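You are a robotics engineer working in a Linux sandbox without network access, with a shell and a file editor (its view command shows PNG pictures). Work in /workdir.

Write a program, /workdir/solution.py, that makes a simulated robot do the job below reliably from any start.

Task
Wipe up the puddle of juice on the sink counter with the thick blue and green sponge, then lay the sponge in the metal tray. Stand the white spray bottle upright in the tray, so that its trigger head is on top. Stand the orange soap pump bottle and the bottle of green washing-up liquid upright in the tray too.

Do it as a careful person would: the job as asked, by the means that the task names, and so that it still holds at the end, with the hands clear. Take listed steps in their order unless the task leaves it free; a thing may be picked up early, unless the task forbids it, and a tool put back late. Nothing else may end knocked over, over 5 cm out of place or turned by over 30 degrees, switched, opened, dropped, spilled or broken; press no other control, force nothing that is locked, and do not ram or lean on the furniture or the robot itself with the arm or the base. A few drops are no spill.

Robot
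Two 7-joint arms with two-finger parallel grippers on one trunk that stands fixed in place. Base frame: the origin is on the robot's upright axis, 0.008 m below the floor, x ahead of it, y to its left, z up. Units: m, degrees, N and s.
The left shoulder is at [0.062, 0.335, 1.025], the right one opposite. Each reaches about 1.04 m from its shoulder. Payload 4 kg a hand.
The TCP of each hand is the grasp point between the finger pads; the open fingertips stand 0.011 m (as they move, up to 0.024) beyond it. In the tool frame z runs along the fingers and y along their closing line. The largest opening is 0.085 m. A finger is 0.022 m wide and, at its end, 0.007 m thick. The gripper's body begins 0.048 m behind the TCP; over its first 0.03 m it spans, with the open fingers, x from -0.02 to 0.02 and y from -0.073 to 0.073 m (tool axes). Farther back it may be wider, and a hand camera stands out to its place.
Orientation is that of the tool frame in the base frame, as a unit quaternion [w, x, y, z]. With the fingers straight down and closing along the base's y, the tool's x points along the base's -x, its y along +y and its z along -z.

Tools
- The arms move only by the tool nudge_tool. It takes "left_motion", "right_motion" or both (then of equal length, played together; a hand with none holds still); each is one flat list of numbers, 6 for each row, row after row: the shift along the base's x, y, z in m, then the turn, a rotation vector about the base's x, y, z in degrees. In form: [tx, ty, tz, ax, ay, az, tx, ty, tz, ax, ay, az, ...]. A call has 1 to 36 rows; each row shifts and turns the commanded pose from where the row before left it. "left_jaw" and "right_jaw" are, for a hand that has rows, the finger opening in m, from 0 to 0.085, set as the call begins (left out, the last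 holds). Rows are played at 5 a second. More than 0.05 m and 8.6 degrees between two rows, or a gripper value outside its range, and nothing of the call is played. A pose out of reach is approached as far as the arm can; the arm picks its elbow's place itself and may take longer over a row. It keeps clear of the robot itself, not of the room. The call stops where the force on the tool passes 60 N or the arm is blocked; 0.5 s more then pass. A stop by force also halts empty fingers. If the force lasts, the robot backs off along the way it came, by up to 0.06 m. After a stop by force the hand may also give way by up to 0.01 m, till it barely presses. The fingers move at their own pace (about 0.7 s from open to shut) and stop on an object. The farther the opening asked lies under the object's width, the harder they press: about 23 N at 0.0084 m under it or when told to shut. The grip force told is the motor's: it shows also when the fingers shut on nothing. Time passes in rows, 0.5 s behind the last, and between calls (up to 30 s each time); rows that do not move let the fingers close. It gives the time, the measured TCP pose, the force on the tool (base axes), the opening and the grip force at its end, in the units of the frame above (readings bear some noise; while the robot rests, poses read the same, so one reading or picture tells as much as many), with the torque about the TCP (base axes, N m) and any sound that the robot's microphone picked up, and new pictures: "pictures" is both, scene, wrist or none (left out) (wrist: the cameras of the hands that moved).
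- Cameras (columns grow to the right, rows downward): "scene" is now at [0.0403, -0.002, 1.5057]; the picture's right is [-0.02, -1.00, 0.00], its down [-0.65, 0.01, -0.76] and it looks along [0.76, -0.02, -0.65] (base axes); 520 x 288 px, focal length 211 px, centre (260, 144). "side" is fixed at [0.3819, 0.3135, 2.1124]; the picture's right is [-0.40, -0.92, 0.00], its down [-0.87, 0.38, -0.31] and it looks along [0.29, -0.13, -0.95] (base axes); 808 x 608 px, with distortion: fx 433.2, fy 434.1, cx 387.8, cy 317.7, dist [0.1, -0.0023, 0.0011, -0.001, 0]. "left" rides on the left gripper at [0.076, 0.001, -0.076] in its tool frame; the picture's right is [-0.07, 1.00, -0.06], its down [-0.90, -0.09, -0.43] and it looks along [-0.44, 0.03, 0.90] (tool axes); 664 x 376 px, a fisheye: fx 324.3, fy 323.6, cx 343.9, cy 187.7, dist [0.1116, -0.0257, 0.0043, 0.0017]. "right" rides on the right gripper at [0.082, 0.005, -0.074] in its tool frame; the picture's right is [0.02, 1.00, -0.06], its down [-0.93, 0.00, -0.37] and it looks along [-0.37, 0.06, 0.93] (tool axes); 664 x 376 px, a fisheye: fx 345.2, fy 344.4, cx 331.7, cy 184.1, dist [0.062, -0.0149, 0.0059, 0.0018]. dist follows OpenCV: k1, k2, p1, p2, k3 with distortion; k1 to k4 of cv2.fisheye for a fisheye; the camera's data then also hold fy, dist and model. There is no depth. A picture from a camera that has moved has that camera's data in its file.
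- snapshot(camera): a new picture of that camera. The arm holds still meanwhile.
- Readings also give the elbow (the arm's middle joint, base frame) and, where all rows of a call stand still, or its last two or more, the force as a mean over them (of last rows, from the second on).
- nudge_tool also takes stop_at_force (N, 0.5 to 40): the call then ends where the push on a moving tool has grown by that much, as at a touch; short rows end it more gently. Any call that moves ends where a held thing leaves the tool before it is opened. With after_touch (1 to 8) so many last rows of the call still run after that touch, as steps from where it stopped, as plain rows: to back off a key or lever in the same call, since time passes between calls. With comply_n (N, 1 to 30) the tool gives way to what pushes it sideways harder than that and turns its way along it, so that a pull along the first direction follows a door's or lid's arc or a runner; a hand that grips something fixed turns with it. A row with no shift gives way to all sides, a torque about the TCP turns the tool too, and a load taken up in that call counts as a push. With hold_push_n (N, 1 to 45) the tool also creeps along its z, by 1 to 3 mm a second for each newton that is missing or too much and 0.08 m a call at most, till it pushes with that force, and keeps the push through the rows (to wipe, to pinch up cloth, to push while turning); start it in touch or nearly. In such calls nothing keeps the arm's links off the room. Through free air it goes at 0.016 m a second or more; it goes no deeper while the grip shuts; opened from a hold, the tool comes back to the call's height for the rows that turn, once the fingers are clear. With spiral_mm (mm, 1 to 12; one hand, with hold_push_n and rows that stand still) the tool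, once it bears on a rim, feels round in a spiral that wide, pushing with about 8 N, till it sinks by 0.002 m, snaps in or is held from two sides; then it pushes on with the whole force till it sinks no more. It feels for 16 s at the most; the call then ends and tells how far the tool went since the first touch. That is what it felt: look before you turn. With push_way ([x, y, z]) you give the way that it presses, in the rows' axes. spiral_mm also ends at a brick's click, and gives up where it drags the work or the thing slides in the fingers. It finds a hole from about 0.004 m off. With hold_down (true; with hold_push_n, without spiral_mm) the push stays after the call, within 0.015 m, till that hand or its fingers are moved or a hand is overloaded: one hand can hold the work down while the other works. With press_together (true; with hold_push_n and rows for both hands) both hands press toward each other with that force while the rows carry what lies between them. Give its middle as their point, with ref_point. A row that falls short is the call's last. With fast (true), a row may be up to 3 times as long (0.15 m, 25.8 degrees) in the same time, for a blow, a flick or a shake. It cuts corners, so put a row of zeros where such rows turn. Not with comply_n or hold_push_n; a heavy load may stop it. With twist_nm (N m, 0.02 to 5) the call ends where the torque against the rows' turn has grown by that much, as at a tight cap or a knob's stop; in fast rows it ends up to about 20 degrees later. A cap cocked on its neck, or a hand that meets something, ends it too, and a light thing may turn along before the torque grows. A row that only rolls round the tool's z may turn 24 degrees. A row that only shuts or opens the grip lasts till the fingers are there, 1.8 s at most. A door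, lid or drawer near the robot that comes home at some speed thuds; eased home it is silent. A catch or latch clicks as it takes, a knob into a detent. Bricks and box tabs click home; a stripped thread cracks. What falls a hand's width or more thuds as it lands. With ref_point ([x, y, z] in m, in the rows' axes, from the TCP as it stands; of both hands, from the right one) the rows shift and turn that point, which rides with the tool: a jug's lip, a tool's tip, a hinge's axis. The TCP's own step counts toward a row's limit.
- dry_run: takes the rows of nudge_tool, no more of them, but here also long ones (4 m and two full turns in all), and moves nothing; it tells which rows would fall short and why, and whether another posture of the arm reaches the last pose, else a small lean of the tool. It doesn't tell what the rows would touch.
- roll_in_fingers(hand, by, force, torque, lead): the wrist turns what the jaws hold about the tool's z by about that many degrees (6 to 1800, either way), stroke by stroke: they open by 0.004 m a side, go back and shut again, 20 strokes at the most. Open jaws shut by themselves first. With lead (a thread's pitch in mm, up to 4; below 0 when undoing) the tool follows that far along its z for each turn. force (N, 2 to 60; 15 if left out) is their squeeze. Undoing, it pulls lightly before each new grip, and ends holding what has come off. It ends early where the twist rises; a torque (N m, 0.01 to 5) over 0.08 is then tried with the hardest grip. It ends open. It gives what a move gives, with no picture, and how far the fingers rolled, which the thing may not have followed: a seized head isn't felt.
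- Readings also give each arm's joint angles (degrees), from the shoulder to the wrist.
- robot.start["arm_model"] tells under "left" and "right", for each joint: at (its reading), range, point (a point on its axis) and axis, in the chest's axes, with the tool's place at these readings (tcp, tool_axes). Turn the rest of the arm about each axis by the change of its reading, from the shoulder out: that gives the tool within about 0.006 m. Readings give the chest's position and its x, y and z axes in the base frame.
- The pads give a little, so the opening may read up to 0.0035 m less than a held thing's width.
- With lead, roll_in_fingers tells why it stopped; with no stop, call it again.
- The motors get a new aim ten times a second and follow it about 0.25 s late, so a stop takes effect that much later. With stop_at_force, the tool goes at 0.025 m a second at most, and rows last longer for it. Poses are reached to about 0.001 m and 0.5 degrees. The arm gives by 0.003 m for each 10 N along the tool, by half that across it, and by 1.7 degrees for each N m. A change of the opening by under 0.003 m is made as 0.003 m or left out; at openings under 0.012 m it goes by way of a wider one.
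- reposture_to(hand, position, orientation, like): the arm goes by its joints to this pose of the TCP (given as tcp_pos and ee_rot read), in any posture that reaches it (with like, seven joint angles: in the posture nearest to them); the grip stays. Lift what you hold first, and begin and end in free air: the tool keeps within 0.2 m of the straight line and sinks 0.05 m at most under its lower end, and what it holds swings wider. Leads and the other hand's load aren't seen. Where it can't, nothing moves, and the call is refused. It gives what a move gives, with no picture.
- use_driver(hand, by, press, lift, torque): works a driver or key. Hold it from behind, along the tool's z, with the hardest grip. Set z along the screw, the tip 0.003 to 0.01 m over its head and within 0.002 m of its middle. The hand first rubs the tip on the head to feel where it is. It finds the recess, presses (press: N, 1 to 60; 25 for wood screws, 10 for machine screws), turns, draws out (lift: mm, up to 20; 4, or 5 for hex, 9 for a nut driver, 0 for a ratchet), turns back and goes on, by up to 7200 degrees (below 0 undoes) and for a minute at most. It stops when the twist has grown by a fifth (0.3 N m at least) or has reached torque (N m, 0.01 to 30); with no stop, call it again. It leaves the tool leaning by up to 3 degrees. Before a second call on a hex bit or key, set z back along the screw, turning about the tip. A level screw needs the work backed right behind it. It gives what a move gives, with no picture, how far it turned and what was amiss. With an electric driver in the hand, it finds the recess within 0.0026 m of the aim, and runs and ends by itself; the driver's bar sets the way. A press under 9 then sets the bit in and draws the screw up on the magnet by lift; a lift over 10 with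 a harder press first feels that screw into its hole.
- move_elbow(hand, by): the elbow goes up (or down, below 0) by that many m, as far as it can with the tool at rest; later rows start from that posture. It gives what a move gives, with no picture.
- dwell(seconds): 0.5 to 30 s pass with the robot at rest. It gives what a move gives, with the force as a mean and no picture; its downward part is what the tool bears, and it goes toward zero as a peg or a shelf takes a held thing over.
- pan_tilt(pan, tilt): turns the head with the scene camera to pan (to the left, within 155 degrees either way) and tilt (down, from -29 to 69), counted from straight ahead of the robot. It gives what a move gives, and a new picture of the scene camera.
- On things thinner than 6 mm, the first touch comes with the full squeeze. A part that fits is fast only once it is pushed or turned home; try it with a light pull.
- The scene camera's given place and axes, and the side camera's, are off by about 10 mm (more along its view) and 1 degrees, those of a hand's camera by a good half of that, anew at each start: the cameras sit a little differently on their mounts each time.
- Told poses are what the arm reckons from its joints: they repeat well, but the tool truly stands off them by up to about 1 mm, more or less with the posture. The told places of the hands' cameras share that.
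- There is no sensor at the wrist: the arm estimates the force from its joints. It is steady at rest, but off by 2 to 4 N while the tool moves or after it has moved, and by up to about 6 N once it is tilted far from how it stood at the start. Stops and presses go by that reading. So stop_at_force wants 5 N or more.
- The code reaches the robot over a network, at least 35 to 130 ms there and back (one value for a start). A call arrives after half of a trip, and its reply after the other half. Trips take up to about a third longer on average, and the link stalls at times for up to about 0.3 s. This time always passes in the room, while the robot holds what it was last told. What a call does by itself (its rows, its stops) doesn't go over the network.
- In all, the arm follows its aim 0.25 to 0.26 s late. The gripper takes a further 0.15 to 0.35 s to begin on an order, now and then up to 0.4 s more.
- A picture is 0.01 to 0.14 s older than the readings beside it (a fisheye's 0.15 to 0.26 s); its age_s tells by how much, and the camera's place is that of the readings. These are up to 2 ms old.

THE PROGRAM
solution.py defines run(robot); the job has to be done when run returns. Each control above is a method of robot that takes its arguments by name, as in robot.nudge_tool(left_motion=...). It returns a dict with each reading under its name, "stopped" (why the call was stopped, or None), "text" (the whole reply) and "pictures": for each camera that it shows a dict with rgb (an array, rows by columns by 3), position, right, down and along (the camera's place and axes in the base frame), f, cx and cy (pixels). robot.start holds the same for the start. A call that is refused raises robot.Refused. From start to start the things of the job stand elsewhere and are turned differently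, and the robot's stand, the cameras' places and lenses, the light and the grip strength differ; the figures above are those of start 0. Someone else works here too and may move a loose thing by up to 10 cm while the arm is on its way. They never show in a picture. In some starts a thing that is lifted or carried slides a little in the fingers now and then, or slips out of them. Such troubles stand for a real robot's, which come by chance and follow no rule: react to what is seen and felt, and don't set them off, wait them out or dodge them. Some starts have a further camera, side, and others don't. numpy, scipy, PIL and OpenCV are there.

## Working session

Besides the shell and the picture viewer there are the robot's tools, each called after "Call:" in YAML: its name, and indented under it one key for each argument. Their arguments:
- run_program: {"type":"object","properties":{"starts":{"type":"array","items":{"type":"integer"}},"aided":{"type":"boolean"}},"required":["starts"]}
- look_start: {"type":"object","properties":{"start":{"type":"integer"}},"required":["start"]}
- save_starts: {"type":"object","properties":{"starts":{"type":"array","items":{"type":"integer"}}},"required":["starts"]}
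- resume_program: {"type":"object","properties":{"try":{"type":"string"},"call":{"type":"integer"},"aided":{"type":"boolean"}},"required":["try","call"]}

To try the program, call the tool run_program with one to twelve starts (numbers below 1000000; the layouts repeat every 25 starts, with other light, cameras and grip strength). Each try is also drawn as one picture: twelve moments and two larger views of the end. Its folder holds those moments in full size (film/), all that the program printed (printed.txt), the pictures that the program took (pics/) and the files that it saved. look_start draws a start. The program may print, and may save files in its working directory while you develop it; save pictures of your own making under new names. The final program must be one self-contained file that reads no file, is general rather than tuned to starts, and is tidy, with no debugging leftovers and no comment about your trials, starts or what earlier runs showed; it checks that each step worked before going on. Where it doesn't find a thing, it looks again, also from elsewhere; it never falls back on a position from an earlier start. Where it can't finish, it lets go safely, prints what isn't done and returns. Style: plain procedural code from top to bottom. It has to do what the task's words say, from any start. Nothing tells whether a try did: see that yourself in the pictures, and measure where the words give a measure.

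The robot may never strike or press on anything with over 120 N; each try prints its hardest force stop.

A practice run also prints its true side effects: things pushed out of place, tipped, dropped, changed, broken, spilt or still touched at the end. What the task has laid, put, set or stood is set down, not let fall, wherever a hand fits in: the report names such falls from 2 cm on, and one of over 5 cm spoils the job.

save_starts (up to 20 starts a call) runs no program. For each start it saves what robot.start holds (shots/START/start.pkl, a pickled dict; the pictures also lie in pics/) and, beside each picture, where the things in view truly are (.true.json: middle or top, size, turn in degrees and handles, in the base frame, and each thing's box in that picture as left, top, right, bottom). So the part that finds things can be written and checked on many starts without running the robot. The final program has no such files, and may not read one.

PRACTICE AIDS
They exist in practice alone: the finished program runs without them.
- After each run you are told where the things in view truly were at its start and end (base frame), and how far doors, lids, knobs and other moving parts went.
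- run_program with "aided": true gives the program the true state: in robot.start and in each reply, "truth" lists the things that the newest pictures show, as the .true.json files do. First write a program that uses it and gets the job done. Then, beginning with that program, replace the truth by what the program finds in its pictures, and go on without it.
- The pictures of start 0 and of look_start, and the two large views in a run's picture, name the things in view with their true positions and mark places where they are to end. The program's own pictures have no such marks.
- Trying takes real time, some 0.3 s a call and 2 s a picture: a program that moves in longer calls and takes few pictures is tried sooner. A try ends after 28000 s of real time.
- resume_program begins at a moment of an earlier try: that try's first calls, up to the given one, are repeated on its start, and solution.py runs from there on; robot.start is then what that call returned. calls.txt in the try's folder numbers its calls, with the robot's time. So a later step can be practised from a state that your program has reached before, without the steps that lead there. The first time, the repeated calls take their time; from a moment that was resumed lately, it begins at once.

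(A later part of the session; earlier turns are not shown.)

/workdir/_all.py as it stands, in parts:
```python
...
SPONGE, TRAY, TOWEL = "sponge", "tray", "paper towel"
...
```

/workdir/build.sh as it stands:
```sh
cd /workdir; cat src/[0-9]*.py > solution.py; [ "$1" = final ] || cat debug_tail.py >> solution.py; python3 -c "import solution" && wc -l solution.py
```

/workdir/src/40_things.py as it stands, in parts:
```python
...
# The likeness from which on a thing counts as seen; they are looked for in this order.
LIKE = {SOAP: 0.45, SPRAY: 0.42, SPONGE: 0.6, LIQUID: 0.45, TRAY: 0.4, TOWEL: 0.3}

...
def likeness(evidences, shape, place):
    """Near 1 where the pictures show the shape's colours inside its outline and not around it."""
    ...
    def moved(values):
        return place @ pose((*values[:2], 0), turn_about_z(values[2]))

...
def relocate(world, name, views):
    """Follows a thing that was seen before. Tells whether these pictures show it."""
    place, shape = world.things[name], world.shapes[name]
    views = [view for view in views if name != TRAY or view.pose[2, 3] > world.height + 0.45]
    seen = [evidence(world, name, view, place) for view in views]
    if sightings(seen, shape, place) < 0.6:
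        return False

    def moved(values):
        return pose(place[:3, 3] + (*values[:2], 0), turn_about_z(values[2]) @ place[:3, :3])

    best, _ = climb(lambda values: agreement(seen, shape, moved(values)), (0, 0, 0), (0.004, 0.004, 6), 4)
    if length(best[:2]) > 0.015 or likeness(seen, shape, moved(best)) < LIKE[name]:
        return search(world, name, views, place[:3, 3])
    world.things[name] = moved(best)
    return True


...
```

```bash
cd /workdir && cat src/50_room.py src/55_plan.py
```

```text
# ---------------------------------------------------------------- reach and room

def wrist_and_elbow(arm, poses):
    """Where they are for these tool poses if the elbow is held high."""
    wrist = poses[..., :3, 3] - arm.hand * poses[..., :3, 2]
    span = length(wrist - arm.shoulder)[..., None]
    line = (wrist - arm.shoulder) / span
    rise = UP - line * line[..., 2:]
    back = (span ** 2 + arm.fore ** 2 - arm.upper ** 2) / (2 * span)
    return wrist, wrist - back * line + np.sqrt(np.maximum(arm.fore ** 2 - back ** 2, 0)) * rise / length(rise)[..., None]


def overload(arm, poses, name):
    """The cost of holding a thing so far out that the shoulder can hardly lift it."""
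    wrist, elbow = wrist_and_elbow(arm, poses)
    moment = 20 * (elbow + wrist - 2 * arm.shoulder) + (12.5 + WEIGHT[name]) * (poses[..., :3, 3] - arm.shoulder)
    return 10 * ramp(length(moment[..., :2]), 33, 38) ** 3


def strain(arm, poses, name):
    """How awkward tool poses are for an arm that holds a thing; infinite if they are out of reach."""
    wrist, elbow = wrist_and_elbow(arm, poses)
    bend = np.degrees(np.arccos(np.clip(np.sum((wrist - elbow) * poses[..., :3, 2], -1) / arm.fore, -1, 1)))
    span = length(wrist - arm.shoulder)
    slack = arm.upper + arm.fore - span
    cost = ramp(slack, 0.06, 0.008) ** 2 + ramp(span, 0.42, 0.27) ** 2 + ramp(bend, 70, 112) ** 2
    return np.where((slack > 0.008) & (span > 0.27) & (bend < 112), cost + overload(arm, poses, name), np.inf)


def limbs(shoulder, wrist, elbow):
    """Points along the upper arm and the forearm."""
    return np.concatenate([np.linspace((shoulder + elbow) / 2, elbow, 4, axis=-2), np.linspace(elbow, wrist, 6, axis=-2)], -2)


def track(arm, joints, path):
    """The joint angles at the end of a path and points along the arm on the way, if the joints
    always move as little as they can and the elbow is kept up. None if the arm can't follow."""
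    limits, passed = arm.limits + (4, -4), []
    limits[2] = -35, 35
    for target in path:
        for _ in range(12):
            tool, points, axes = forward(arm, joints)
            miss = np.r_[(target - tool)[:3, 3], np.radians(turn_between(tool, target))]
            if length(miss) < 0.004:
                break
            slopes = np.r_[np.cross(axes, tool[:3, 3] - points).T, axes.T]
            change = np.degrees(slopes.T @ np.linalg.solve(slopes @ slopes.T + 1e-5 * np.eye(6), miss))
            if abs(joints[2]) >= limits[2, 1] and change[2] * joints[2] > 0:
                slopes[:, 2] = 0
                change = np.degrees(slopes.T @ np.linalg.solve(slopes @ slopes.T + 1e-5 * np.eye(6), miss))
            joints = np.clip(joints + change / max(1, length(change) / 20), *limits.T)
        else:
            return None
        passed.append(limbs(*points[[1, 5, 3]]))
    return joints, np.array(passed)


def obstacles(world, without=None, rim=True):
    """Points of the things on the counter."""
    points = [transform(place, BULK[name]) for name, place in world.things.items() if name not in (TRAY, without)]
    if rim:
        outline = corners(world.shapes[TRAY])[-12:] - 0.01 * UP
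        points.append(transform(world.things[TRAY], np.concatenate(np.linspace(outline, np.roll(outline, 1, 0), 20))))
    return cKDTree(np.concatenate(points))


def gaps(world, boxes, poses, points):
    """For each pose of some boxes, their distance to the nearest point or the wall, up to ROOM."""
    low, high = boxes.min((0, 1)) - ROOM, boxes.max((0, 1)) + ROOM
    middles = transform(poses, [(low + high) / 2])[:, 0]
    nearby = points.query_ball_point(middles.mean(0), length(middles - middles.mean(0)).max() + length(high - low) / 2)
    local = np.swapaxes(poses[:, :3, :3], 1, 2) @ (points.data[nearby].T - poses[:, :3, 3:])
    near = ((local > low[:, None]) & (local < high[:, None])).all(1)
    local = np.swapaxes(local, 1, 2)[near][:, None]
    distances = length(np.maximum(np.maximum(boxes[:, 0] - local, local - boxes[:, 1]), 0)).min(1)
    result = np.minimum(world.back + 0.01 - extent(boxes, poses, world.wallward), ROOM)
    np.minimum.at(result, np.nonzero(near)[0], distances)
    return result


def extent(boxes, poses, way):
    """For each pose of some boxes, how far they reach in a direction."""
    return (boxes * (way @ poses[:, :3, :3])[:, None, None]).max(2).sum(2).max(1) + poses[:, :3, 3] @ way


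def cramp(gap):
    """The cost of passing something at this distance."""
    return 3 * (1 - np.maximum(gap, 0) / ROOM) ** 3 + 20 * ramp(gap, 0.008, 0)


def arm_cramp(world, arm_points, points):
    distances, _ = points.query(arm_points, distance_upper_bound=2 * ROOM)
    distances = np.minimum(distances, np.maximum(arm_points[..., 2] - world.height,
                                                 world.front - 0.05 - arm_points @ world.wallward))
    return cramp(np.minimum(distances.min(1) - 0.05, ROOM))


def hand_cramp(world, hand, poses, opening, points):
    """The cost of having the hand and arm at these poses; infinite if they meet the counter."""
    arm, boxes = world.arms[hand], hand_boxes(opening)
    cost = (cramp(gaps(world, boxes, poses, points))
            + arm_cramp(world, limbs(arm.shoulder, *wrist_and_elbow(arm, poses)), points))
    return np.where(-extent(boxes, poses, -UP) > world.height + 0.001, cost, np.inf)


def best_path(world, hand, joints, paths, cost_along, points):
    """The cheapest of these paths that the arm can follow, with its cost and last joint angles."""
    options = []
    for path in map(steps, paths):
        costs = cost_along(path)
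        options.append((costs.max() + costs.mean() + length(np.diff(path[:, :3, 3], axis=0)).sum(), path))
    best = SimpleNamespace(cost=np.inf, path=None, joints=joints)
    for cost, path in sorted(options, key=lambda option: option[0]):
        tracked = cost < best.cost and track(world.arms[hand], joints, path)
        if tracked:
            cost += arm_cramp(world, tracked[1], points).max() + ramp(abs(tracked[0][::2]).max(), 120, 175)
            if cost < best.cost:
                best = SimpleNamespace(cost=cost, path=path, joints=tracked[0])
    return best


def ready_joints(arm, place):
    """A posture high over the things that faces a tool pose, with the elbow up and the wrist unwound."""
    inward = arm.signs[0] * heading_of(wrist_and_elbow(arm, place)[0] - arm.shoulder)
    return np.array([min(inward, 45), 5, 0, 45, 0, 85, 0])


def plan_route(world, hand, place, opening, joints=None):
    """A way for the empty hand from high up to a pose among the things, or, given its joint
    angles there, the way back up."""
    arm, points = world.arms[hand], obstacles(world)
    top = forward(arm, ready_joints(arm, place))[0]
    vias = [place, backed(place, 0.08)]
    for height in (0.1, 0.25):
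        reach = wrist_and_elbow(arm, place)[0] + height * UP - arm.shoulder
        vias.append(shifted(place, height * UP - max(1 - (arm.upper + arm.fore - 0.03) / length(reach), 0) * reach))
    if joints is None:
        joints, paths = ready_joints(arm, place), [[top, via, place] for via in vias]
    else:
        paths = [[place, via, pose(top[:3, 3], end[:3, :3])] for end in blend(top, place, (0, 0.5, 1)) for via in vias]
    return best_path(world, hand, joints, paths, lambda path: hand_cramp(world, hand, path, opening, points), points)


# ---------------------------------------------------------------- planning to move a thing

def grasps(point, headings, pitches, width, opening, cost, skews=((0, 0, 0),)):
    """Ways to pinch a thing at a point of its own frame. With a skew the hand comes turned by
    that much, and the thing turns into line as the fingers close."""
    result = []
    for heading, pitch, roll in grid(headings, pitches, (0, 180)):
        axes = tool_axes(heading, pitch) @ turn_about_z(roll)
        result += [SimpleNamespace(arrival=backed(pose(point, turn(skew) @ axes), 0.008),
                                   grip=backed(pose(point, axes), 0.008), width=width, opening=opening,
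                                   cost=cost + 0.6 * (roll > 0)) for skew in skews if pitch < 90 or roll == 0]
    return result


# The fingers stay clear of the trigger and the pump; headings count from the nozzle or the spout.
GRASPS = {
    SPONGE: [grasp for lean in (0, 8, 16, 24, 32) for grasp in grasps(
        (0, 0, 0.024), (0, 180), (60, 70, 80, 90), 0.048, OPEN, lean / 25, {(lean, 0, 0), (-lean, 0, 0)})],
    SPRAY: (grasps((0, 0, 0.252), [0], range(10, 91, 10), 0.024, 0.07, 0)
            + grasps((0, 0, 0.252), [180], range(50, 91, 10), 0.024, 0.07, 0)
            + grasps((0.01, 0, 0.254), [180], range(10, 41, 10), 0.024, 0.07, 0.2)
            + grasps((0, 0, 0.197), range(-30, 31, 15), [8], 0.029, 0.075, 0.1)
            + grasps((0, 0, 0.196), (-45, 45), [8], 0.029, 0.075, 0.3)
            + grasps((0, 0, 0.185), (-105, -90, -75, -60, 60, 75, 90, 105), [10], 0.036, 0.07, 0.8)),
    SOAP: (grasps((0, 0, 0.13), np.arange(0, 360, 15) - 127, [12], 0.026, 0.075, 0.2)
           + grasps((0, 0, 0.13), np.arange(-105, 106, 15) - 127, [20], 0.026, 0.075, 0)
           + grasps((0, 0, 0.13), np.arange(-75, 76, 15) - 127, [32], 0.026, 0.075, 0)
           + grasps((0, 0, 0.13), np.arange(-30, 31, 15) - 127, (45, 60), 0.026, 0.075, 0.2)),
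    LIQUID: grasps((0, 0, 0.19), range(0, 360, 15), (12, 22, 35, 50, 70), 0.031, 0.075, 0),
}


def at_level(name, place, height):
    """The pose shifted so that the thing's lowest point is at this height."""
    return shifted(place, (height - transform(place, corners(SHAPES[name]))[:, 2].min()) * UP)


def upright(place):
    """The pose with the least turn that brings the thing's top up."""
    axis = np.cross(place[:3, 2], UP)
    return pose(place[:3, 3], turn(axis / (length(axis) + 1e-9) * tilt_of(place)) @ place[:3, :3])


def make_goals(poses, costs, sweep=((0, 0, 0),)):
    """Where a thing may go and at what cost; the sweep is a way that it has to slide from there."""
    return SimpleNamespace(poses=poses, costs=costs, sweep=pose(sweep))


def free_corners(world, name):
    """The corners of the tray that no other thing stands near."""
    taken = [(place - world.things[TRAY])[:3, 3] @ world.things[TRAY][:3, :2] for other, place in world.things.items()
             if other not in (name, TRAY) and depth_in_tray(world, place[:3, 3]) > 0]
    return [corner for corner in TRAY_CORNERS if not any((spot * corner > 0).all() for spot in taken)]


def tray_goals(world, name, wanted):
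    """Upright poses near some corners of the tray."""
    table = grid(np.arange(0, 360, 15), (0.024, 0.045, 0.08, 0.12), (0.024, 0.045), range(len(wanted)))
    spins, insets, corner = turn_about_z(table[:, 0]), table[:, 1:3], np.array(wanted)[np.int32(table[:, 3])]
    footprints = (SHAPES[name][0][1] @ np.swapaxes(spins, 1, 2)).max(1)[:, :2]
    spots = corner * (corners(world.shapes[TRAY]).max(0)[:2] - footprints - insets)
    poses = world.things[TRAY] @ pose(np.c_[spots, np.full(len(spots), TRAY_FLOOR)], spins)
    depth = poses[:, :3, 3] @ world.wallward - world.front
    return make_goals(poses, 6 * insets.sum(1) + (3 * depth if name == SPONGE else 5 * ramp(depth, 0.02, -0.03)))


def spare_goals(world, name):
    """Upright poses on free and level ground near a thing, for setting it down in between."""
    place = upright(world.things[name])
    table = grid(*[np.arange(-0.16, 0.17, 0.04)] * 2, (-40, 0, 40))
    poses = pose(np.c_[place[:2, 3] + table[:, :2], np.full(len(table), world.height)],
                 turn_about_z(table[:, 2]) @ place[:3, :3])
    inside = depth_in_tray(world, transform(poses, SHAPES[name][0][1]))
    depth = poses[:, :3, 3] @ world.wallward - world.front
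    clear = np.minimum(np.maximum(inside.min(1), -inside.max(1)) - 0.01, depth)
    poses[:, 2, 3] += TRAY_FLOOR * (inside[:, 0] > 0)
    return make_goals(poses, cramp(np.minimum(clear, ROOM)) + 10 * (clear < 0) + 8 * length(table[:, :2]))


def plan_carry(world, hold, joints, tool, goals):
    """The way from this tool pose to the best of the goals, for a thing in the hand."""
    arm, place = world.arms[hold.hand], tool @ np.linalg.inv(hold.grip)
    points, things = obstacles(world, hold.name), obstacles(world, hold.name, rim=False)

    def crowding(tools, opening):
        cost = (hand_cramp(world, hold.hand, tools, opening, points)
                + cramp(gaps(world, BOXES[hold.name], tools @ np.linalg.inv(hold.grip), things)))
        return np.minimum(cost, 2 * HOPELESS)

    def crowding_on_the_way(tools):
        away = ramp(length((tools - tool)[:, :2, 3]), 0.005, 0.05)
        return away * (crowding(tools, hold.width) + overload(arm, tools, hold.name))

    def carried(thing_pose, height=LIFT):
        return shifted(thing_pose, (world.height + height - thing_pose[2, 3]) * UP)

    ends = goals.poses[:, None] @ goals.sweep @ hold.grip
    ends = np.concatenate([ends, backed(ends[:, -1:], 0.06)], 1)
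    spins = wrap(heading_of(goals.poses[:, :3, 0]) - heading_of(upright(place)[:3, 0]))
    stations = np.concatenate([ends, shifted(ends[:, :1], LIFT * UP)], 1)
    costs = goals.costs + strain(arm, stations, hold.name).max(1) + abs(spins) / 300
    totals = np.full(len(costs), np.inf)
    for index in np.argsort(costs)[:60]:
        if costs[index] < np.sort(totals)[:3].max():
            totals[index] = costs[index] + crowding(ends[index], hold.width + 0.025).max()
    best = SimpleNamespace(cost=np.inf)
    for index in np.argsort(totals)[:3]:
        if totals[index] >= best.cost:
            break
        start, goal = [place, at_level(hold.name, place, world.height + LIFT)], carried(goals.poses[index])
        if tilt_of(place) > 40:
            shares = np.linspace(0, 1, 7)[1:]
            start = [place] + [at_level(hold.name, pose(swung[:3, 3], spin @ swung[:3, :3]), world.height + 0.01)
                               for swung, spin in zip(blend(place, upright(place), shares), turn_about_z(shares * spins[index]))]
            start.append(carried(start[-1]))
        middle, way = blend(start[-1], goal, [0.5])[0], heading_of((goal - start[-1])[:3, 3])
        inward = -0.12 * direction(heading_of(middle[:3, 3] - arm.shoulder))
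        detours = [[]]
        if crowding_on_the_way(steps([start[-1], goal]) @ hold.grip).max() > 0.2:
            detours += [[shifted(middle, aside * direction(way + 90))] for aside in (-0.16, -0.07, 0.07, 0.16)]
            detours += [[shifted(start[-1], inward)], [shifted(goal, inward)],
                        [carried(start[-1], 0.07), carried(goal, 0.07)]]
        carry = best_path(world, hold.hand, joints, [np.array(start + via + [goal]) @ hold.grip for via in detours],
                          crowding_on_the_way, points)
        if carry.cost + totals[index] < best.cost and track(arm, carry.joints, steps([goal @ hold.grip, *ends[index]])):
            best = SimpleNamespace(cost=carry.cost + totals[index], path=carry.path, goal=goals.poses[index])
    return best


def plan_pick(world, name, goals, effort=4):
    """The best hand and grasp for bringing a thing to one of the goals, and the way there."""
    place, points, options = world.things[name], obstacles(world, name), []
    arrivals = place @ np.array([grasp.arrival for grasp in GRASPS[name]])
    for hand in HANDS:
        arm = world.arms[hand]
        stations = np.stack([arrivals, backed(arrivals, HOVER), shifted(arrivals, LIFT * UP)], 1)
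        for grasp, tools, cost in zip(GRASPS[name], stations, strain(arm, stations, name).max(1)):
            if np.isfinite(cost):
                cost += (grasp.cost + hand_cramp(world, hand, tools[:2], grasp.opening, points).max()
                         + length(turn_between(forward(arm, ready_joints(arm, tools[1]))[0], tools[0])) / 200)
                least = np.min(goals.costs + strain(arm, goals.poses @ grasp.grip, name))
                options.append((cost + least, cost, hand, grasp, tools[0]))
    best, found = SimpleNamespace(cost=np.inf), 0
    for bound, cost, hand, grasp, arrival in sorted(options, key=lambda option: option[0])[:16]:
        if found >= effort:
            break
        route = plan_route(world, hand, backed(arrival, HOVER), grasp.opening)
        closed_in = route.path is not None and track(world.arms[hand], route.joints, steps([route.path[-1], arrival]))
        if closed_in:
            hold = SimpleNamespace(name=name, hand=hand, grip=grasp.grip, width=grasp.width)
            carry = plan_carry(world, hold, closed_in[0], arrival, goals)
            found += (carry.cost < HOPELESS) / max(1, carry.cost / 2)
            if cost + route.cost + carry.cost < best.cost:
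                best = SimpleNamespace(cost=cost + route.cost + carry.cost, hold=hold, opening=grasp.opening,
                                       route=route.path, arrival=arrival, goal=carry.goal, dbg=(cost, route.cost, carry.cost), carry=carry)
    return best


def choose_corner(world, names, later):
    """Which of these things goes into which corner of the tray now, so that the later ones fit too.
    The corner is None if there is no direct way."""
    choices = []
    for name in names:
        for corner in free_corners(world, name):
            plan = plan_pick(world, name, tray_goals(world, name, [corner]), effort=1)
            if plan.cost < HOPELESS:
                after = SimpleNamespace(**dict(vars(world), things={**world.things, name: plan.goal}))
                rest = [plan_pick(after, other, tray_goals(after, other, free_corners(after, other)), effort=1).cost
                        for other in later if other != name]
                choices.append((plan.cost + np.minimum(rest, HOPELESS).sum() + names.index(name), name, corner))
    return min(choices)[1:] if choices else (names[0], None)
```

```bash
cd /workdir && cat src/60_act.py src/70_job.py; cat debug_tail.py drop_tail.py brief.sh fn.sh
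```

```text
# ---------------------------------------------------------------- moving and looking

# The hand's place as heading and distance from its shoulder, its pitch, and its turn toward the middle.
LOOKOUTS = ((25, 0.36, 36, 15), (-15, 0.5, 48, 5), (25, 0.58, 50, 20), (30, 0.45, 45, -25))


def rows(poses):
    return [float(value) for first, second in zip(poses, poses[1:])
            for value in (*(second - first)[:3, 3], *turn_between(first, second))]


def move(world, hand, path, pace=0.045, **options):
    """Moves a hand through some poses at so many metres a row. Tells whether it was stopped."""
    motion = rows(steps([tool_pose(world.reading, hand), *path], pace, min(8, 1 + 160 * pace))) + [0.0] * 6
    for first in range(0, len(motion), 6 * 36):
        world.reading = world.robot.nudge_tool(**{hand + "_motion": motion[first:first + 6 * 36]}, **options)
        if world.reading["stopped"]:
            return True
    return False


def go(world, hand, path, pace=0.045, **options):
    """A move that has to arrive."""
    if move(world, hand, path, pace, **options):
        raise RuntimeError(world.reading["stopped"])
    if length((tool_pose(world.reading, hand) - path[-1])[:3, 3]) > 0.012:
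        raise RuntimeError("the " + hand + " hand didn't get where it was sent")


def set_jaw(world, hand, opening):
    """Opens or shuts the fingers, and gives the opening that they reach."""
    world.reading = world.robot.nudge_tool(**{hand + "_motion": [0.0] * 6, hand + "_jaw": float(opening)})
    return world.reading[hand + "_width"]


def lookout(world, hand, station=0):
    """One of the poses high over the counter from which the hand's camera overlooks the work."""
    outward, reach, pitch, inward = LOOKOUTS[station]
    side, shoulder = SIDE[hand], world.arms[hand].shoulder
    return pose(shoulder + reach * direction(world.facing + side * outward) + 0.42 * UP,
                tool_axes(world.facing - side * inward, pitch))


def raise_elbow(world, hand):
    """Lifts the elbow if it has sunk sideways."""
    highest = wrist_and_elbow(world.arms[hand], tool_pose(world.reading, hand))[1]
    if world.reading[hand + "_elbow"][2] < highest[2] - 0.012:
        world.reading = world.robot.move_elbow(hand=hand, by=0.3)


def swing(world, hand, place):
    """Brings an empty hand from one pose high over the things to another, if possible by its
    joints, so that the elbow ends up high and the wrist unwound."""
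    x, y, z, w = Rotation.from_matrix(place[:3, :3]).as_quat().tolist()
    try:
        world.reading = world.robot.reposture_to(hand=hand, position=place[:3, 3].tolist(), orientation=[w, x, y, z],
                                                 like=ready_joints(world.arms[hand], place).tolist())
    except world.robot.Refused:
        move(world, hand, [place])


def park(world, hand):
    """Takes an empty hand back to its lookout."""
    now, goal = tool_pose(world.reading, hand), lookout(world, hand)
    if length((goal - now)[:3, 3]) > 0.02:
        route = plan_route(world, hand, now, world.reading[hand + "_width"], joint_angles(world.reading, hand))
        move(world, hand, [shifted(now, 0.2 * UP), pose(goal[:3, 3], now[:3, :3])] if route.path is None else route.path)
        if tool_pose(world.reading, hand)[2, 3] > world.height + 0.36:
            swing(world, hand, goal)


def take_pictures(world, cameras=("scene",) + HANDS):
    return [make_view(world, camera, world.robot.snapshot(camera=camera)["pictures"][camera], world.reading)
            for camera in cameras]


def look(world, cameras=("scene",) + HANDS):
    if world.hold:
        world.things[world.hold.name] = tool_pose(world.reading, world.hold.hand) @ np.linalg.inv(world.hold.grip)
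    return [classify(world, view) for view in take_pictures(world, cameras)]


def pictures_from(world, station):
    """Pictures that both hands take from another lookout."""
    for hand in HANDS:
        swing(world, hand, lookout(world, hand, station))
    views = take_pictures(world, HANDS)
    for hand in HANDS:
        swing(world, hand, lookout(world, hand))
    return views


def refresh(world, views):
    """Updates the things that aren't in a hand, and gives the names of those that were seen."""
    return [name for name in LIKE if name in world.things and name != TOWEL
            and not (world.hold and world.hold.name == name) and relocate(world, name, views)]


def take_stock(world, views):
    """Finds all the things, and the puddle. What these pictures don't show is looked for from the
    other lookouts as well. A thing that none of them shows is forgotten."""
    for station in range(1, len(LOOKOUTS) + 1):
        seen, missing = refresh(world, views), []
        for name in LIKE:
            if name not in seen and not (name == TOWEL and name in world.things) and not search(world, name, views):
                missing.append(name)
        if world.puddle is None:
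            world.puddle = find_puddle(world, views, 0.47 if station < len(LOOKOUTS) else 0.4)
        if station == len(LOOKOUTS) or world.puddle and set(missing) <= {TOWEL}:
            break
        views = views + [classify(world, view) for view in pictures_from(world, station)]
    for name in set(missing) - {TRAY}:
        world.things.pop(name, None)


def survey(world):
    """Raises the arms, and finds the counter and all that is on it."""
    start = world.reading
    for hand in HANDS:
        now, shoulder = tool_pose(world.reading, hand), world.arms[hand].shoulder
        lean = turn(20 * direction(heading_of(now[:3, 3] - shoulder) - 90))
        move(world, hand, [pose(shoulder, lean) @ shifted(now, -shoulder)])
    for hand in HANDS:
        swing(world, hand, lookout(world, hand))
    world.reading = world.robot.pan_tilt(pan=world.facing, tilt=40)
    views = [make_view(world, "scene", world.reading["pictures"]["scene"], world.reading)]
    views += take_pictures(world, HANDS) + pictures_from(world, 1)
    calibrate(world, views + [make_view(world, hand, start["pictures"][hand], start) for hand in HANDS])
    find_counter(world, views)
    take_stock(world, views)


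# ---------------------------------------------------------------- handling a thing

def pick(world, name, goals):
    """Takes a thing with a grasp that suits the goals, and looks at it twice more on the way in."""
    plan, before = plan_pick(world, name, goals), world.things[name]
    if plan.cost > HOPELESS:
        raise RuntimeError("there is no safe way to take the " + name)
    hand = plan.hold.hand
    swing(world, hand, plan.route[0])
    go(world, hand, plan.route, **{hand + "_jaw": plan.opening})
    for far, near in ((0.08, 0.05), (0.04, 0.02)):
        if name not in refresh(world, look(world)):
            raise RuntimeError("the " + name + " isn't where it was")
        place = world.things[name]
        if name in (SOAP, LIQUID) and tilt_of(place) < 10:
            place = pose(place[:3, 3], before[:3, :3])
        if length((place - before)[:3, 3]) > 0.018 or length(turn_between(before, place)) > 20:
            raise RuntimeError("the " + name + " has been moved")
        arrival = place @ np.linalg.inv(before) @ plan.arrival
        go(world, hand, [backed(arrival, far), backed(arrival, near)], 0.015)
    move(world, hand, [arrival], 0.005, stop_at_force=12)
    if length((tool_pose(world.reading, hand) - arrival)[:3, 3]) > 0.008:
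        raise RuntimeError("the fingers didn't get around the " + name)
    width = set_jaw(world, hand, SPONGE_SQUEEZE if name == SPONGE else 0)
    if not (grips(world, hand) and 0.018 < width < plan.hold.width + 0.015):
        raise RuntimeError("the fingers didn't close on the " + name + " as they should")
    world.hold = plan.hold


def grips(world, hand):
    """Whether the fingers press on something."""
    return world.reading[hand + "_width"] > 0.004 and world.reading[hand + "_grip_force"] > 1.5


def inspect_hold(world):
    """Checks that the thing is still in the hand and how it sits there, and updates the others.
    Gives the pictures."""
    hold = world.hold
    if not grips(world, hold.hand):
        raise RuntimeError("the " + hold.name + " slipped out of the fingers")
    views = look(world)
    place, quality = locate_in_hand(world, hold, views)
    if quality > 0.3:
        world.things[hold.name], hold.grip = place, np.linalg.inv(place) @ tool_pose(world.reading, hold.hand)
    refresh(world, views)
    return views


def carry(world, goals):
    """Brings the held thing gently over one of the goals, and gives that goal. The hold is
    inspected after the lift, before the tray's rim and at the end."""
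    hold = world.hold
    for _ in range(10):
        raise_elbow(world, hold.hand)
        now = tool_pose(world.reading, hold.hand)
        plan = plan_carry(world, hold, joint_angles(world.reading, hold.hand), now, goals())
        if plan.cost > HOPELESS:
            break
        points = transform(plan.path @ np.linalg.inv(hold.grip), corners(SHAPES[hold.name]))
        heights = points[..., 2].min(1) - world.height
        rim = np.argmax(depth_in_tray(world, points).max(1) > -0.015)
        path = plan.path
        if heights[0] < LIFT - 0.015:
            path = path[:np.argmax(heights > LIFT - 0.003) + 1]
        elif length((path[rim] - now)[:2, 3]) > 0.09:
            path = path[:rim]
        for stretch in np.array_split(path, len(path) // 7 + 1):
            raise_elbow(world, hold.hand)
            go(world, hold.hand, stretch, 0.02 if hold.name == SPONGE else 0.012)
        if len(path) == len(plan.path) and length(points[-1] - points[0]).max() < 0.025:
            return plan.goal
        inspect_hold(world)
    raise RuntimeError("there is no safe way to carry the " + hold.name)


def touch_down(world, goal):
    """Lowers the held thing onto the surface under it."""
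    hold = world.hold
    for force in (6, 10):
        touched = move(world, hold.hand, [shifted(goal @ hold.grip, -0.02 * UP)], 0.004, stop_at_force=force)
        if (tool_pose(world.reading, hold.hand) - goal @ hold.grip)[2, 3] < 0.01:
            break
    if not touched:
        raise RuntimeError("the " + hold.name + " didn't touch down")


def release(world, hand):
    """Opens the fingers and draws them away."""
    world.hold = None
    set_jaw(world, hand, min(world.reading[hand + "_width"] + 0.034, OPEN))
    move(world, hand, [backed(tool_pose(world.reading, hand), 0.085)], 0.02)


def set_down(world, goals):
    """Brings the held thing to one of the goals, and lets go once it rests there upright."""
    name, hand = world.hold.name, world.hold.hand
    for _ in range(3):
        goal = carry(world, goals)
        touch_down(world, goal)
        inspect_hold(world)
        place = world.things[name]
        gap = transform(place, corners(SHAPES[name]))[:, 2].min() - goal[2, 3]
        if tilt_of(place) < (25 if name == SPONGE else 6) and gap < 0.012:
            release(world, hand)
            return
    raise RuntimeError("the " + name + " doesn't come to rest")


def let_go(world):
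    """After trouble: sets down what is held, and frees the fingers."""
    if world.hold and grips(world, world.hold.hand):
        hand = world.hold.hand
        try:
            inspect_hold(world)
            goals = spare_goals(world, world.hold.name)
            set_down(world, lambda: goals)
        except (RuntimeError, world.robot.Refused):
            move(world, hand, [shifted(tool_pose(world.reading, hand), -2 * LIFT * UP)], 0.004, stop_at_force=8)
    for hand in HANDS:
        if grips(world, hand) or world.hold and world.hold.hand == hand:
            release(world, hand)


# ---------------------------------------------------------------- the steps of the job

def wipe(world):
    """Takes the sponge, sets it down beside the puddle and presses it to and fro across it,
    until no juice is seen any more."""
    puddle, middle = world.puddle, world.puddle.outline.mean(0)
    end = length(puddle.outline - middle).max()
    lane = max(end - 0.025, 0.01)
    strokes = np.array([(0, -end - 0.045, 0), (0, end, 0), (lane, end, 0), (lane, -end, 0), (-lane, -end, 0),
                        (-lane, end, 0), (0, end, 0), (0, -end, 0)])
    sweep = strokes - strokes[0]

    def goals():
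        poses = pose(middle, turn_about_z(np.arange(0, 360, 15))) @ pose(strokes[0])
        on_tray = depth_in_tray(world, transform(poses[:, None] @ pose(sweep), corners(SHAPES[SPONGE])))
        return make_goals(poses, cramp(np.minimum(-on_tray.max((1, 2)), ROOM)), sweep)

    pick(world, SPONGE, goals())
    for _ in range(3):
        goal, hand = carry(world, goals), world.hold.hand
        above = tool_pose(world.reading, hand)
        touch_down(world, goal)
        path = shifted(tool_pose(world.reading, hand), sweep @ goal[:3, :3].T)
        if move(world, hand, path, 0.02, hold_push_n=8, push_way=[0, 0, -1]):
            raise RuntimeError(world.reading["stopped"])
        go(world, hand, [shifted(tool_pose(world.reading, hand), 0.03 * UP), above], 0.02)
        stained = redness(world, inspect_hold(world), puddle.outline) > max(0.6 * puddle.tint, 0.04)
        puddle.wiped, puddle.gone = True, stained.sum() < 0.02 * len(stained)
        if puddle.gone:
            break


def put_in_tray(world, name, corner=None):
    """Takes a thing, unless it is in the hand already, and sets it down upright in the tray."""
    def goals():
        result = tray_goals(world, name, TRAY_CORNERS)
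        result.costs += 1.5 * np.resize([corner not in (None, other) for other in TRAY_CORNERS], len(result.costs))
        return result

    if not world.hold:
        pick(world, name, goals())
    set_down(world, goals)


def bring_nearer(world, name):
    """Stands a thing upright nearer to the tray, so that it can be taken with another grasp."""
    goals = spare_goals(world, name)
    distances = length((goals.poses - world.things[TRAY])[:, :2, 3])
    goals.costs += 20 * (distances - distances.min())
    pick(world, name, goals)
    set_down(world, lambda: goals)


def in_tray(world, name):
    if name not in world.things or TRAY not in world.things:
        return False
    place = world.things[name]
    return (depth_in_tray(world, transform(place, SHAPES[name][0][1])).min() > -0.004
            and (name == SPONGE or tilt_of(place) < 10))


def work(world):
    """Does the steps in their order. After each, and after any trouble, it takes stock and goes on
    with what is still to do; a thing that keeps failing waits until the others are done."""
    attempts = dict.fromkeys((SPONGE,) + BOTTLES, 0)
    while TRAY in world.things:
        wet = world.puddle and not world.puddle.wiped
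        left = [name for name in attempts if name in world.things and attempts[name] < ATTEMPTS
                and (name == SPONGE and wet or not in_tray(world, name))]
        if not left:
            break
        left = [name for name in left if attempts[name] < ATTEMPTS - 3] or left
        name = left[0]
        try:
            if name == SPONGE and wet:
                wipe(world)
                put_in_tray(world, name)
            else:
                name, corner = choose_corner(world, left if name == SOAP else [name], left)
                if corner:
                    put_in_tray(world, name, corner)
                else:
                    bring_nearer(world, name)
        except (RuntimeError, world.robot.Refused) as trouble:
            print("Trouble:", trouble)
            let_go(world)
        attempts[name] += 1
        for hand in HANDS:
            park(world, hand)
        take_stock(world, look(world))


def run(robot):
    start = robot.start
    world = SimpleNamespace(robot=robot, reading=start, facing=start["head pan, tilt"][0], hold=None, puddle=None,
                            arms={hand: arm_from_model(start, hand) for hand in HANDS}, things={}, shapes=dict(SHAPES),
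                            mounts={camera: np.eye(4) for camera in ("scene",) + HANDS}, casts={})
    survey(world)
    work(world)
    undone = [] if world.puddle and world.puddle.gone else ["the puddle isn't wiped up"]
    undone += ["the " + name + " isn't in the tray as asked" for name in (SPONGE,) + BOTTLES if not in_tray(world, name)]
    print("Not done: " + "; ".join(undone) + "." if undone else "Done.")


# ================================================================ development logging
import pickle as _pk, time as _time, traceback as _tb
_L = SimpleNamespace(f=None, n=0, truth={}, k=0, clock=0)
_NAMES = {'spray bottle': SPRAY, 'hand soap bottle': SOAP, 'washing-up liquid bottle': LIQUID, 'baking tray': TRAY, 'sponge': SPONGE}
_MID = {SPRAY: (0.003, 0, 0.135), SOAP: (0, 0, 0.069), LIQUID: (0, 0, 0.1015), TRAY: (0, 0, 0.0125), SPONGE: (0, 0, 0.016), TOWEL: (0, 0, 0)}
def _log(*a):
    print('%6.1f' % _L.clock, *a, file=_L.f, flush=True)
def _r(v, k=3): return np.round(np.asarray(v, float), k).tolist()
def _err(name, place):
    c = transform(place, [_MID[name]])[0]; t = _L.truth.get(name)
    s = '%s at %s yaw %.0f tilt %.0f' % (name[:6], _r(c), heading_of(place[:3, 0]), tilt_of(place))
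    if t: s += ' ERR %s' % np.int32(np.round((c - t['centre']) * 1000)).tolist() + (' dyaw %.0f truetilt %s' % (wrap(2 * (heading_of(place[:3, 0]) - t['yaw'])) / 2, t['tilt']) if 'yaw' in t else '')
    return s
class _Robot:
    def __init__(s, r): s.r, s.start, s.Refused = r, r.start, r.Refused
    def __getattr__(s, name):
        def call(**kw):
            _L.n += 1
            try: rep = getattr(s.r, name)(**kw)
            except s.Refused as e:
                _log('#%d' % _L.n, name, 'REFUSED', e); raise
            _L.clock = rep.get('clock', _L.clock); ch = ''
            for t in rep.get('truth') or []:
                n = _NAMES.get(t['name'])
                if n:
                    o = _L.truth.get(n)
                    if o and (length(np.subtract(o['centre'], t['centre'])) > 0.0025 or abs(o.get('tilt', 0) - t.get('tilt', 0)) > 1): ch += ' T:%s %s y%s t%s' % (n[:4], t['centre'], t.get('yaw'), t.get('tilt'))
                    _L.truth[n] = t
            if name != 'snapshot':
                h = kw.get('hand') or ('left' if 'left_motion' in kw else 'right')
                _log('#%d' % _L.n, name[:5], h[0], len(kw.get(h + '_motion', [])) // 6, {k: v for k, v in kw.items() if k[-6:] != 'motion' and k not in ('hand', 'position', 'orientation', 'like', 'push_way')} or '', rep[h + '_tcp_pos'], 'F', rep[h + '_force'], 'w', rep[h + '_width'], rep[h + '_grip_force'], 'q', np.int32(rep[h + '_joint angles']).tolist(), (rep['stopped'] or '').replace('the force on the tool changed by as much as was asked', 'FORCE')[11:130], [(k, rep[k]) for k in rep if k not in s.start and 'allow' not in k and k != 'taken' and 'mean f' not in k and 'stopped in' not in k] or '', ch)
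            elif ch: _log('#%d' % _L.n, 'snap', ch)
            return rep
        return call
def _dump(world, views, tag):
    _L.k += 1
    w = {k: v for k, v in vars(world).items() if k not in ('robot', 'reading', 'views')}
    strip = lambda r: {k: v for k, v in r.items() if k != 'pictures'}
    vs = [dict({k: x for k, x in vars(v).items() if k not in ('colours', 'hidden')}, reading=strip(v.reading), rgb=cv2.imencode('.png', v.rgb)[1]) for v in views]
    _pk.dump(dict(world=dict(w, reading=strip(world.reading)), views=vs, truth=dict(_L.truth), call=_L.n), open('look%02d.pkl' % _L.k, 'wb'))
    _log('LOOK', _L.k, tag)
def _hook(name, after):
    f = globals()[name]
    def g(*a, **k):
        r = f(*a, **k); after(r, *a, **k); return r
    globals()[name] = g
_hook('look', lambda r, w, *a, **k: _dump(w, r, ''))
_hook('find_counter', lambda r, w, v: _dump(w, v, 'survey h %.4f front %.3f back %.3f' % (w.height, w.front, w.back)))
_hook('find', lambda r, w, n, *a, **k: _log('  find', k or '', _err(n, r[0]), 'q %.2f' % r[1]))
_hook('relocate', lambda r, w, n, *a, **k: _log('  reloc', r, _err(n, w.things[n])))
_hook('locate_in_hand', lambda r, w, h, v: _log('  INHAND', _err(h.name, r[0]), 'q %.2f' % r[1], '| before', _err(h.name, w.things[h.name])[6:]))
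_hook('find_puddle', lambda r, *a, **k: _log('  puddle', r and (_r(r.outline.mean(0)), 'q %.2f tint %.3f' % (r.q, r.tint))))
_hook('redness', lambda r, *a: _log('  redness', len(r), _r(np.percentile(np.r_[r, 0], (50, 98)))))
def _plan(p, w, n, *a, **k):
    if 'effort' not in k:
        if not np.isfinite(p.cost): return _log('PICK', n, 'none')
        g = p.hold.grip
        _log('PICK %s %s az %.0f pitch %.0f h %.3f skew %.0f cost %.1f' % (n, p.hold.hand, heading_of(g[:3, 2] + 1e-3 * g[:3, 0]), np.degrees(np.arcsin(-g[2, 2])), g[2, 3], length(turn_between(w.things[n] @ g, p.arrival)), p.cost))
_hook('plan_pick', _plan)
_run, _print = run, print
def print(*a, **k):
    _print(*a, **k)
    if 'file' not in k: _log('PRINT', *a)
def run(robot):
    _L.f = open('log.txt', 'w'); _L.n = _L.k = 0; _L.truth = {}; t = _time.time()
    try: _run(_Robot(robot))
    except Exception: _log(_tb.format_exc()); raise
    _log('END real %.0f s cpu %.0f s' % (_time.time() - t, _time.process_time()))

# ---- practice harness: lets each bottle go once while it crosses the rim
import os as _os
_S = int(_os.getcwd().split('start')[-1]) if 'start' in _os.getcwd() else 0
_DROP = {BOTTLES[_S % 3]}
_go = go
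def go(world, hand, path, pace=0.045, **options):
    if world.hold and world.hold.name in _DROP:
        fine = steps([tool_pose(world.reading, hand), *path], 0.004, 2)
        d = depth_in_tray(world, (fine @ np.linalg.inv(world.hold.grip))[:, :3, 3])
        want = (0.008, -0.008)[_S // 3 % 2]
        if d.max() > want:
            _DROP.discard(world.hold.name)
            _go(world, hand, [fine[np.argmax(d > want)]], pace)
            set_jaw(world, hand, OPEN)
            move(world, hand, [shifted(tool_pose(world.reading, hand), 0.05 * UP)])
            raise RuntimeError('HARNESS DROP')
    _go(world, hand, path, pace, **options)
#!/bin/bash
# brief.sh RUN_PREFIX : the lines that matter
for d in /workdir/runs/$1*; do echo "== $d"; python3 - $d <<'PY'
import sys,re
for l in open(sys.argv[1]+'/log.txt'):
    l=l.rstrip(); m=re.search(r'ERR \[(-?\d+), (-?\d+), (-?\d+)\]',l)
    big=m and max(abs(int(x)) for x in m.groups())>9
    if big or re.search('PRINT|PICK|REFUSED|END|Error|out of reach|sound|heard|left the|puddle|leant|touched|blocked',l): print(re.sub(r' q \[[^\]]*\]','',l)[:230])
PY
done
L () 
{ 
    grep -v "reloc \|LOOK" runs/$1/log.txt | awk -v a=$2 -v b=$3 '$1>a && $1<b' | sed "s/; the commanded pose.*got//; s/ | before.*//; s/, approached as far as the arm can//" | cut -c1-${4:-250}
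}
```

```bash
cd /workdir && python3 - <<'E'
import re
p='src/40_things.py'; s=open(p).read()
s=s.replace("LIQUID: 0.45, TRAY","LIQUID: 0.58, TRAY")
s=s.replace("likeness(seen, shape, moved(best)) < LIKE[name]:\n        return search","likeness(seen, shape, moved(best)) < 0.75 * LIKE[name]:\n        return search")
open(p,'w').write(s)
E
bash build.sh
```

```text
1514 solution.py
```

Call:
run_program:
  starts: [7,12,3,4]
  aided: true

```text
start 7: the program ran to its end; ended at 251 s after 171 calls; force stops 0; side effects: none; picture: runs/014_start7/film.png
truly, at the start (base frame, m): sponge middle [0.524, 0.368, 0.929]; baking tray middle [0.647, -0.087, 0.925], turned 55.0 degrees; spray bottle middle [0.675, -0.419, 1.047], turned -69.0 degrees; hand soap bottle middle [0.985, -0.147, 0.981], turned 88.0 degrees; washing-up liquid bottle middle [0.952, 0.301, 1.014], turned 158.0 degrees; spray bottle trigger middle [0.662, -0.385, 1.137], turned to -0.0 degrees (shut 0.0, open 20.0)
truly, at the end (base frame, m): sponge middle [0.539, -0.139, 0.933]; baking tray middle [0.647, -0.087, 0.925], turned 55.0 degrees; spray bottle middle [0.643, -0.218, 1.051], turned 42.0 degrees; hand soap bottle middle [0.777, -0.025, 0.985], turned 98.0 degrees; washing-up liquid bottle middle [0.666, 0.051, 1.018], turned 157.0 degrees
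truly, parts that move: spray bottle trigger turns from 0 (shut) to 20 (open) degrees: -0 at the start, -0 to -0 on the way, -0 at the end; hanging paper towel turns from 0 (shut) to 50 (open) degrees: -0 at the start, -0 to -0 on the way, -0 at the end; hand soap pump slides from 0 (shut) to 12 (open) mm: -0 at the start, -0 to -0 on the way, -0 at the end
Done.

start 12: the program ran to its end; ended at 276 s after 213 calls; force stops 0; side effects: none; picture: runs/014_start12/film.png
truly, at the start (base frame, m): sponge middle [0.602, 0.441, 0.941]; baking tray middle [0.679, -0.156, 0.937], turned 89.0 degrees; spray bottle middle [0.574, -0.48, 1.06], turned 77.0 degrees; hand soap bottle middle [0.928, -0.084, 0.994], turned -135.0 degrees; washing-up liquid bottle middle [0.832, 0.293, 1.026], turned 105.0 degrees; spray bottle trigger middle [0.566, -0.515, 1.15], turned to -0.0 degrees (shut 0.0, open 20.0)
truly, at the end (base frame, m): sponge middle [0.62, -0.07, 0.945]; baking tray middle [0.679, -0.156, 0.937], turned 89.0 degrees; spray bottle middle [0.712, -0.218, 1.063], turned 138.0 degrees; hand soap bottle middle [0.737, -0.026, 0.998], turned -169.0 degrees; washing-up liquid bottle middle [0.594, -0.264, 1.03], turned 93.0 degrees; washing-up liquid cap middle [0.594, -0.264, 1.123], turned 93.0 degrees
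truly, parts that move: spray bottle trigger turns from 0 (shut) to 20 (open) degrees: -0 at the start, -0 to -0 on the way, -0 at the end; hand soap pump slides from 0 (shut) to 12 (open) mm: -0 at the start, -0 to -0 on the way, -0 at the end; hanging paper towel turns from 0 (shut) to 50 (open) degrees: -0 at the start, -0 to -0 on the way, -0 at the end
Trouble: the spray bottle doesn't come to rest
Done.

start 3: the program ran to its end; ended at 241 s after 173 calls; force stops 0; side effects: none; picture: runs/014_start3/film.png
truly, at the start (base frame, m): sponge middle [0.519, 0.536, 0.944]; baking tray middle [0.61, -0.058, 0.941], turned 134.0 degrees; spray bottle middle [0.614, -0.513, 1.062], turned 130.0 degrees; hand soap bottle middle [0.941, 0.174, 0.996], turned -52.0 degrees; washing-up liquid bottle middle [0.747, 0.343, 1.029], turned -109.0 degrees
truly, at the end (base frame, m): sponge middle [0.479, -0.02, 0.949]; baking tray middle [0.61, -0.058, 0.941], turned 134.0 degrees; spray bottle middle [0.635, -0.207, 1.067], turned 162.0 degrees; hand soap bottle middle [0.761, -0.108, 1.001], turned -60.0 degrees; washing-up liquid bottle middle [0.57, 0.094, 1.034], turned -108.0 degrees
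truly, parts that move: spray bottle trigger turns from 0 (shut) to 20 (open) degrees: -0 at the start, -0 to -0 on the way, -0 at the end; hand soap pump slides from 0 (shut) to 12 (open) mm: -0 at the start, -0 to -0 on the way, -0 at the end; hanging paper towel turns from 0 (shut) to 50 (open) degrees: -0 at the start, -0 to -0 on the way, -0 at the end
Done.

start 4: the program ran to its end; ended at 229 s after 169 calls; force stops 0; side effects: none; picture: runs/014_start4/film.png
truly, at the start (base frame, m): sponge middle [0.768, 0.444, 0.935]; baking tray middle [0.598, 0.031, 0.931], turned 96.0 degrees; spray bottle middle [0.606, -0.343, 1.053], turned -28.0 degrees; hand soap bottle middle [0.791, 0.171, 0.987], turned 103.0 degrees; washing-up liquid bottle middle [0.912, 0.167, 1.02], turned 86.0 degrees; spray bottle trigger middle [0.573, -0.326, 1.143], turned to -0.0 degrees (shut 0.0, open 20.0)
truly, at the end (base frame, m): sponge middle [0.545, 0.126, 0.939]; baking tray middle [0.598, 0.031, 0.931], turned 96.0 degrees; spray bottle middle [0.561, -0.099, 1.058], turned -3.0 degrees; hand soap bottle middle [0.662, 0.153, 0.991], turned 63.0 degrees; washing-up liquid bottle middle [0.675, -0.024, 1.024], turned 60.0 degrees
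truly, parts that move: spray bottle trigger turns from 0 (shut) to 20 (open) degrees: -0 at the start, -0 to -0 on the way, -0 at the end; hand soap pump slides from 0 (shut) to 12 (open) mm: -0 at the start, -0 to -0 on the way, -0 at the end; hanging paper towel turns from 0 (shut) to 50 (open) degrees: -0 at the start, -0 to -0 on the way, -0 at the end
Done.
```

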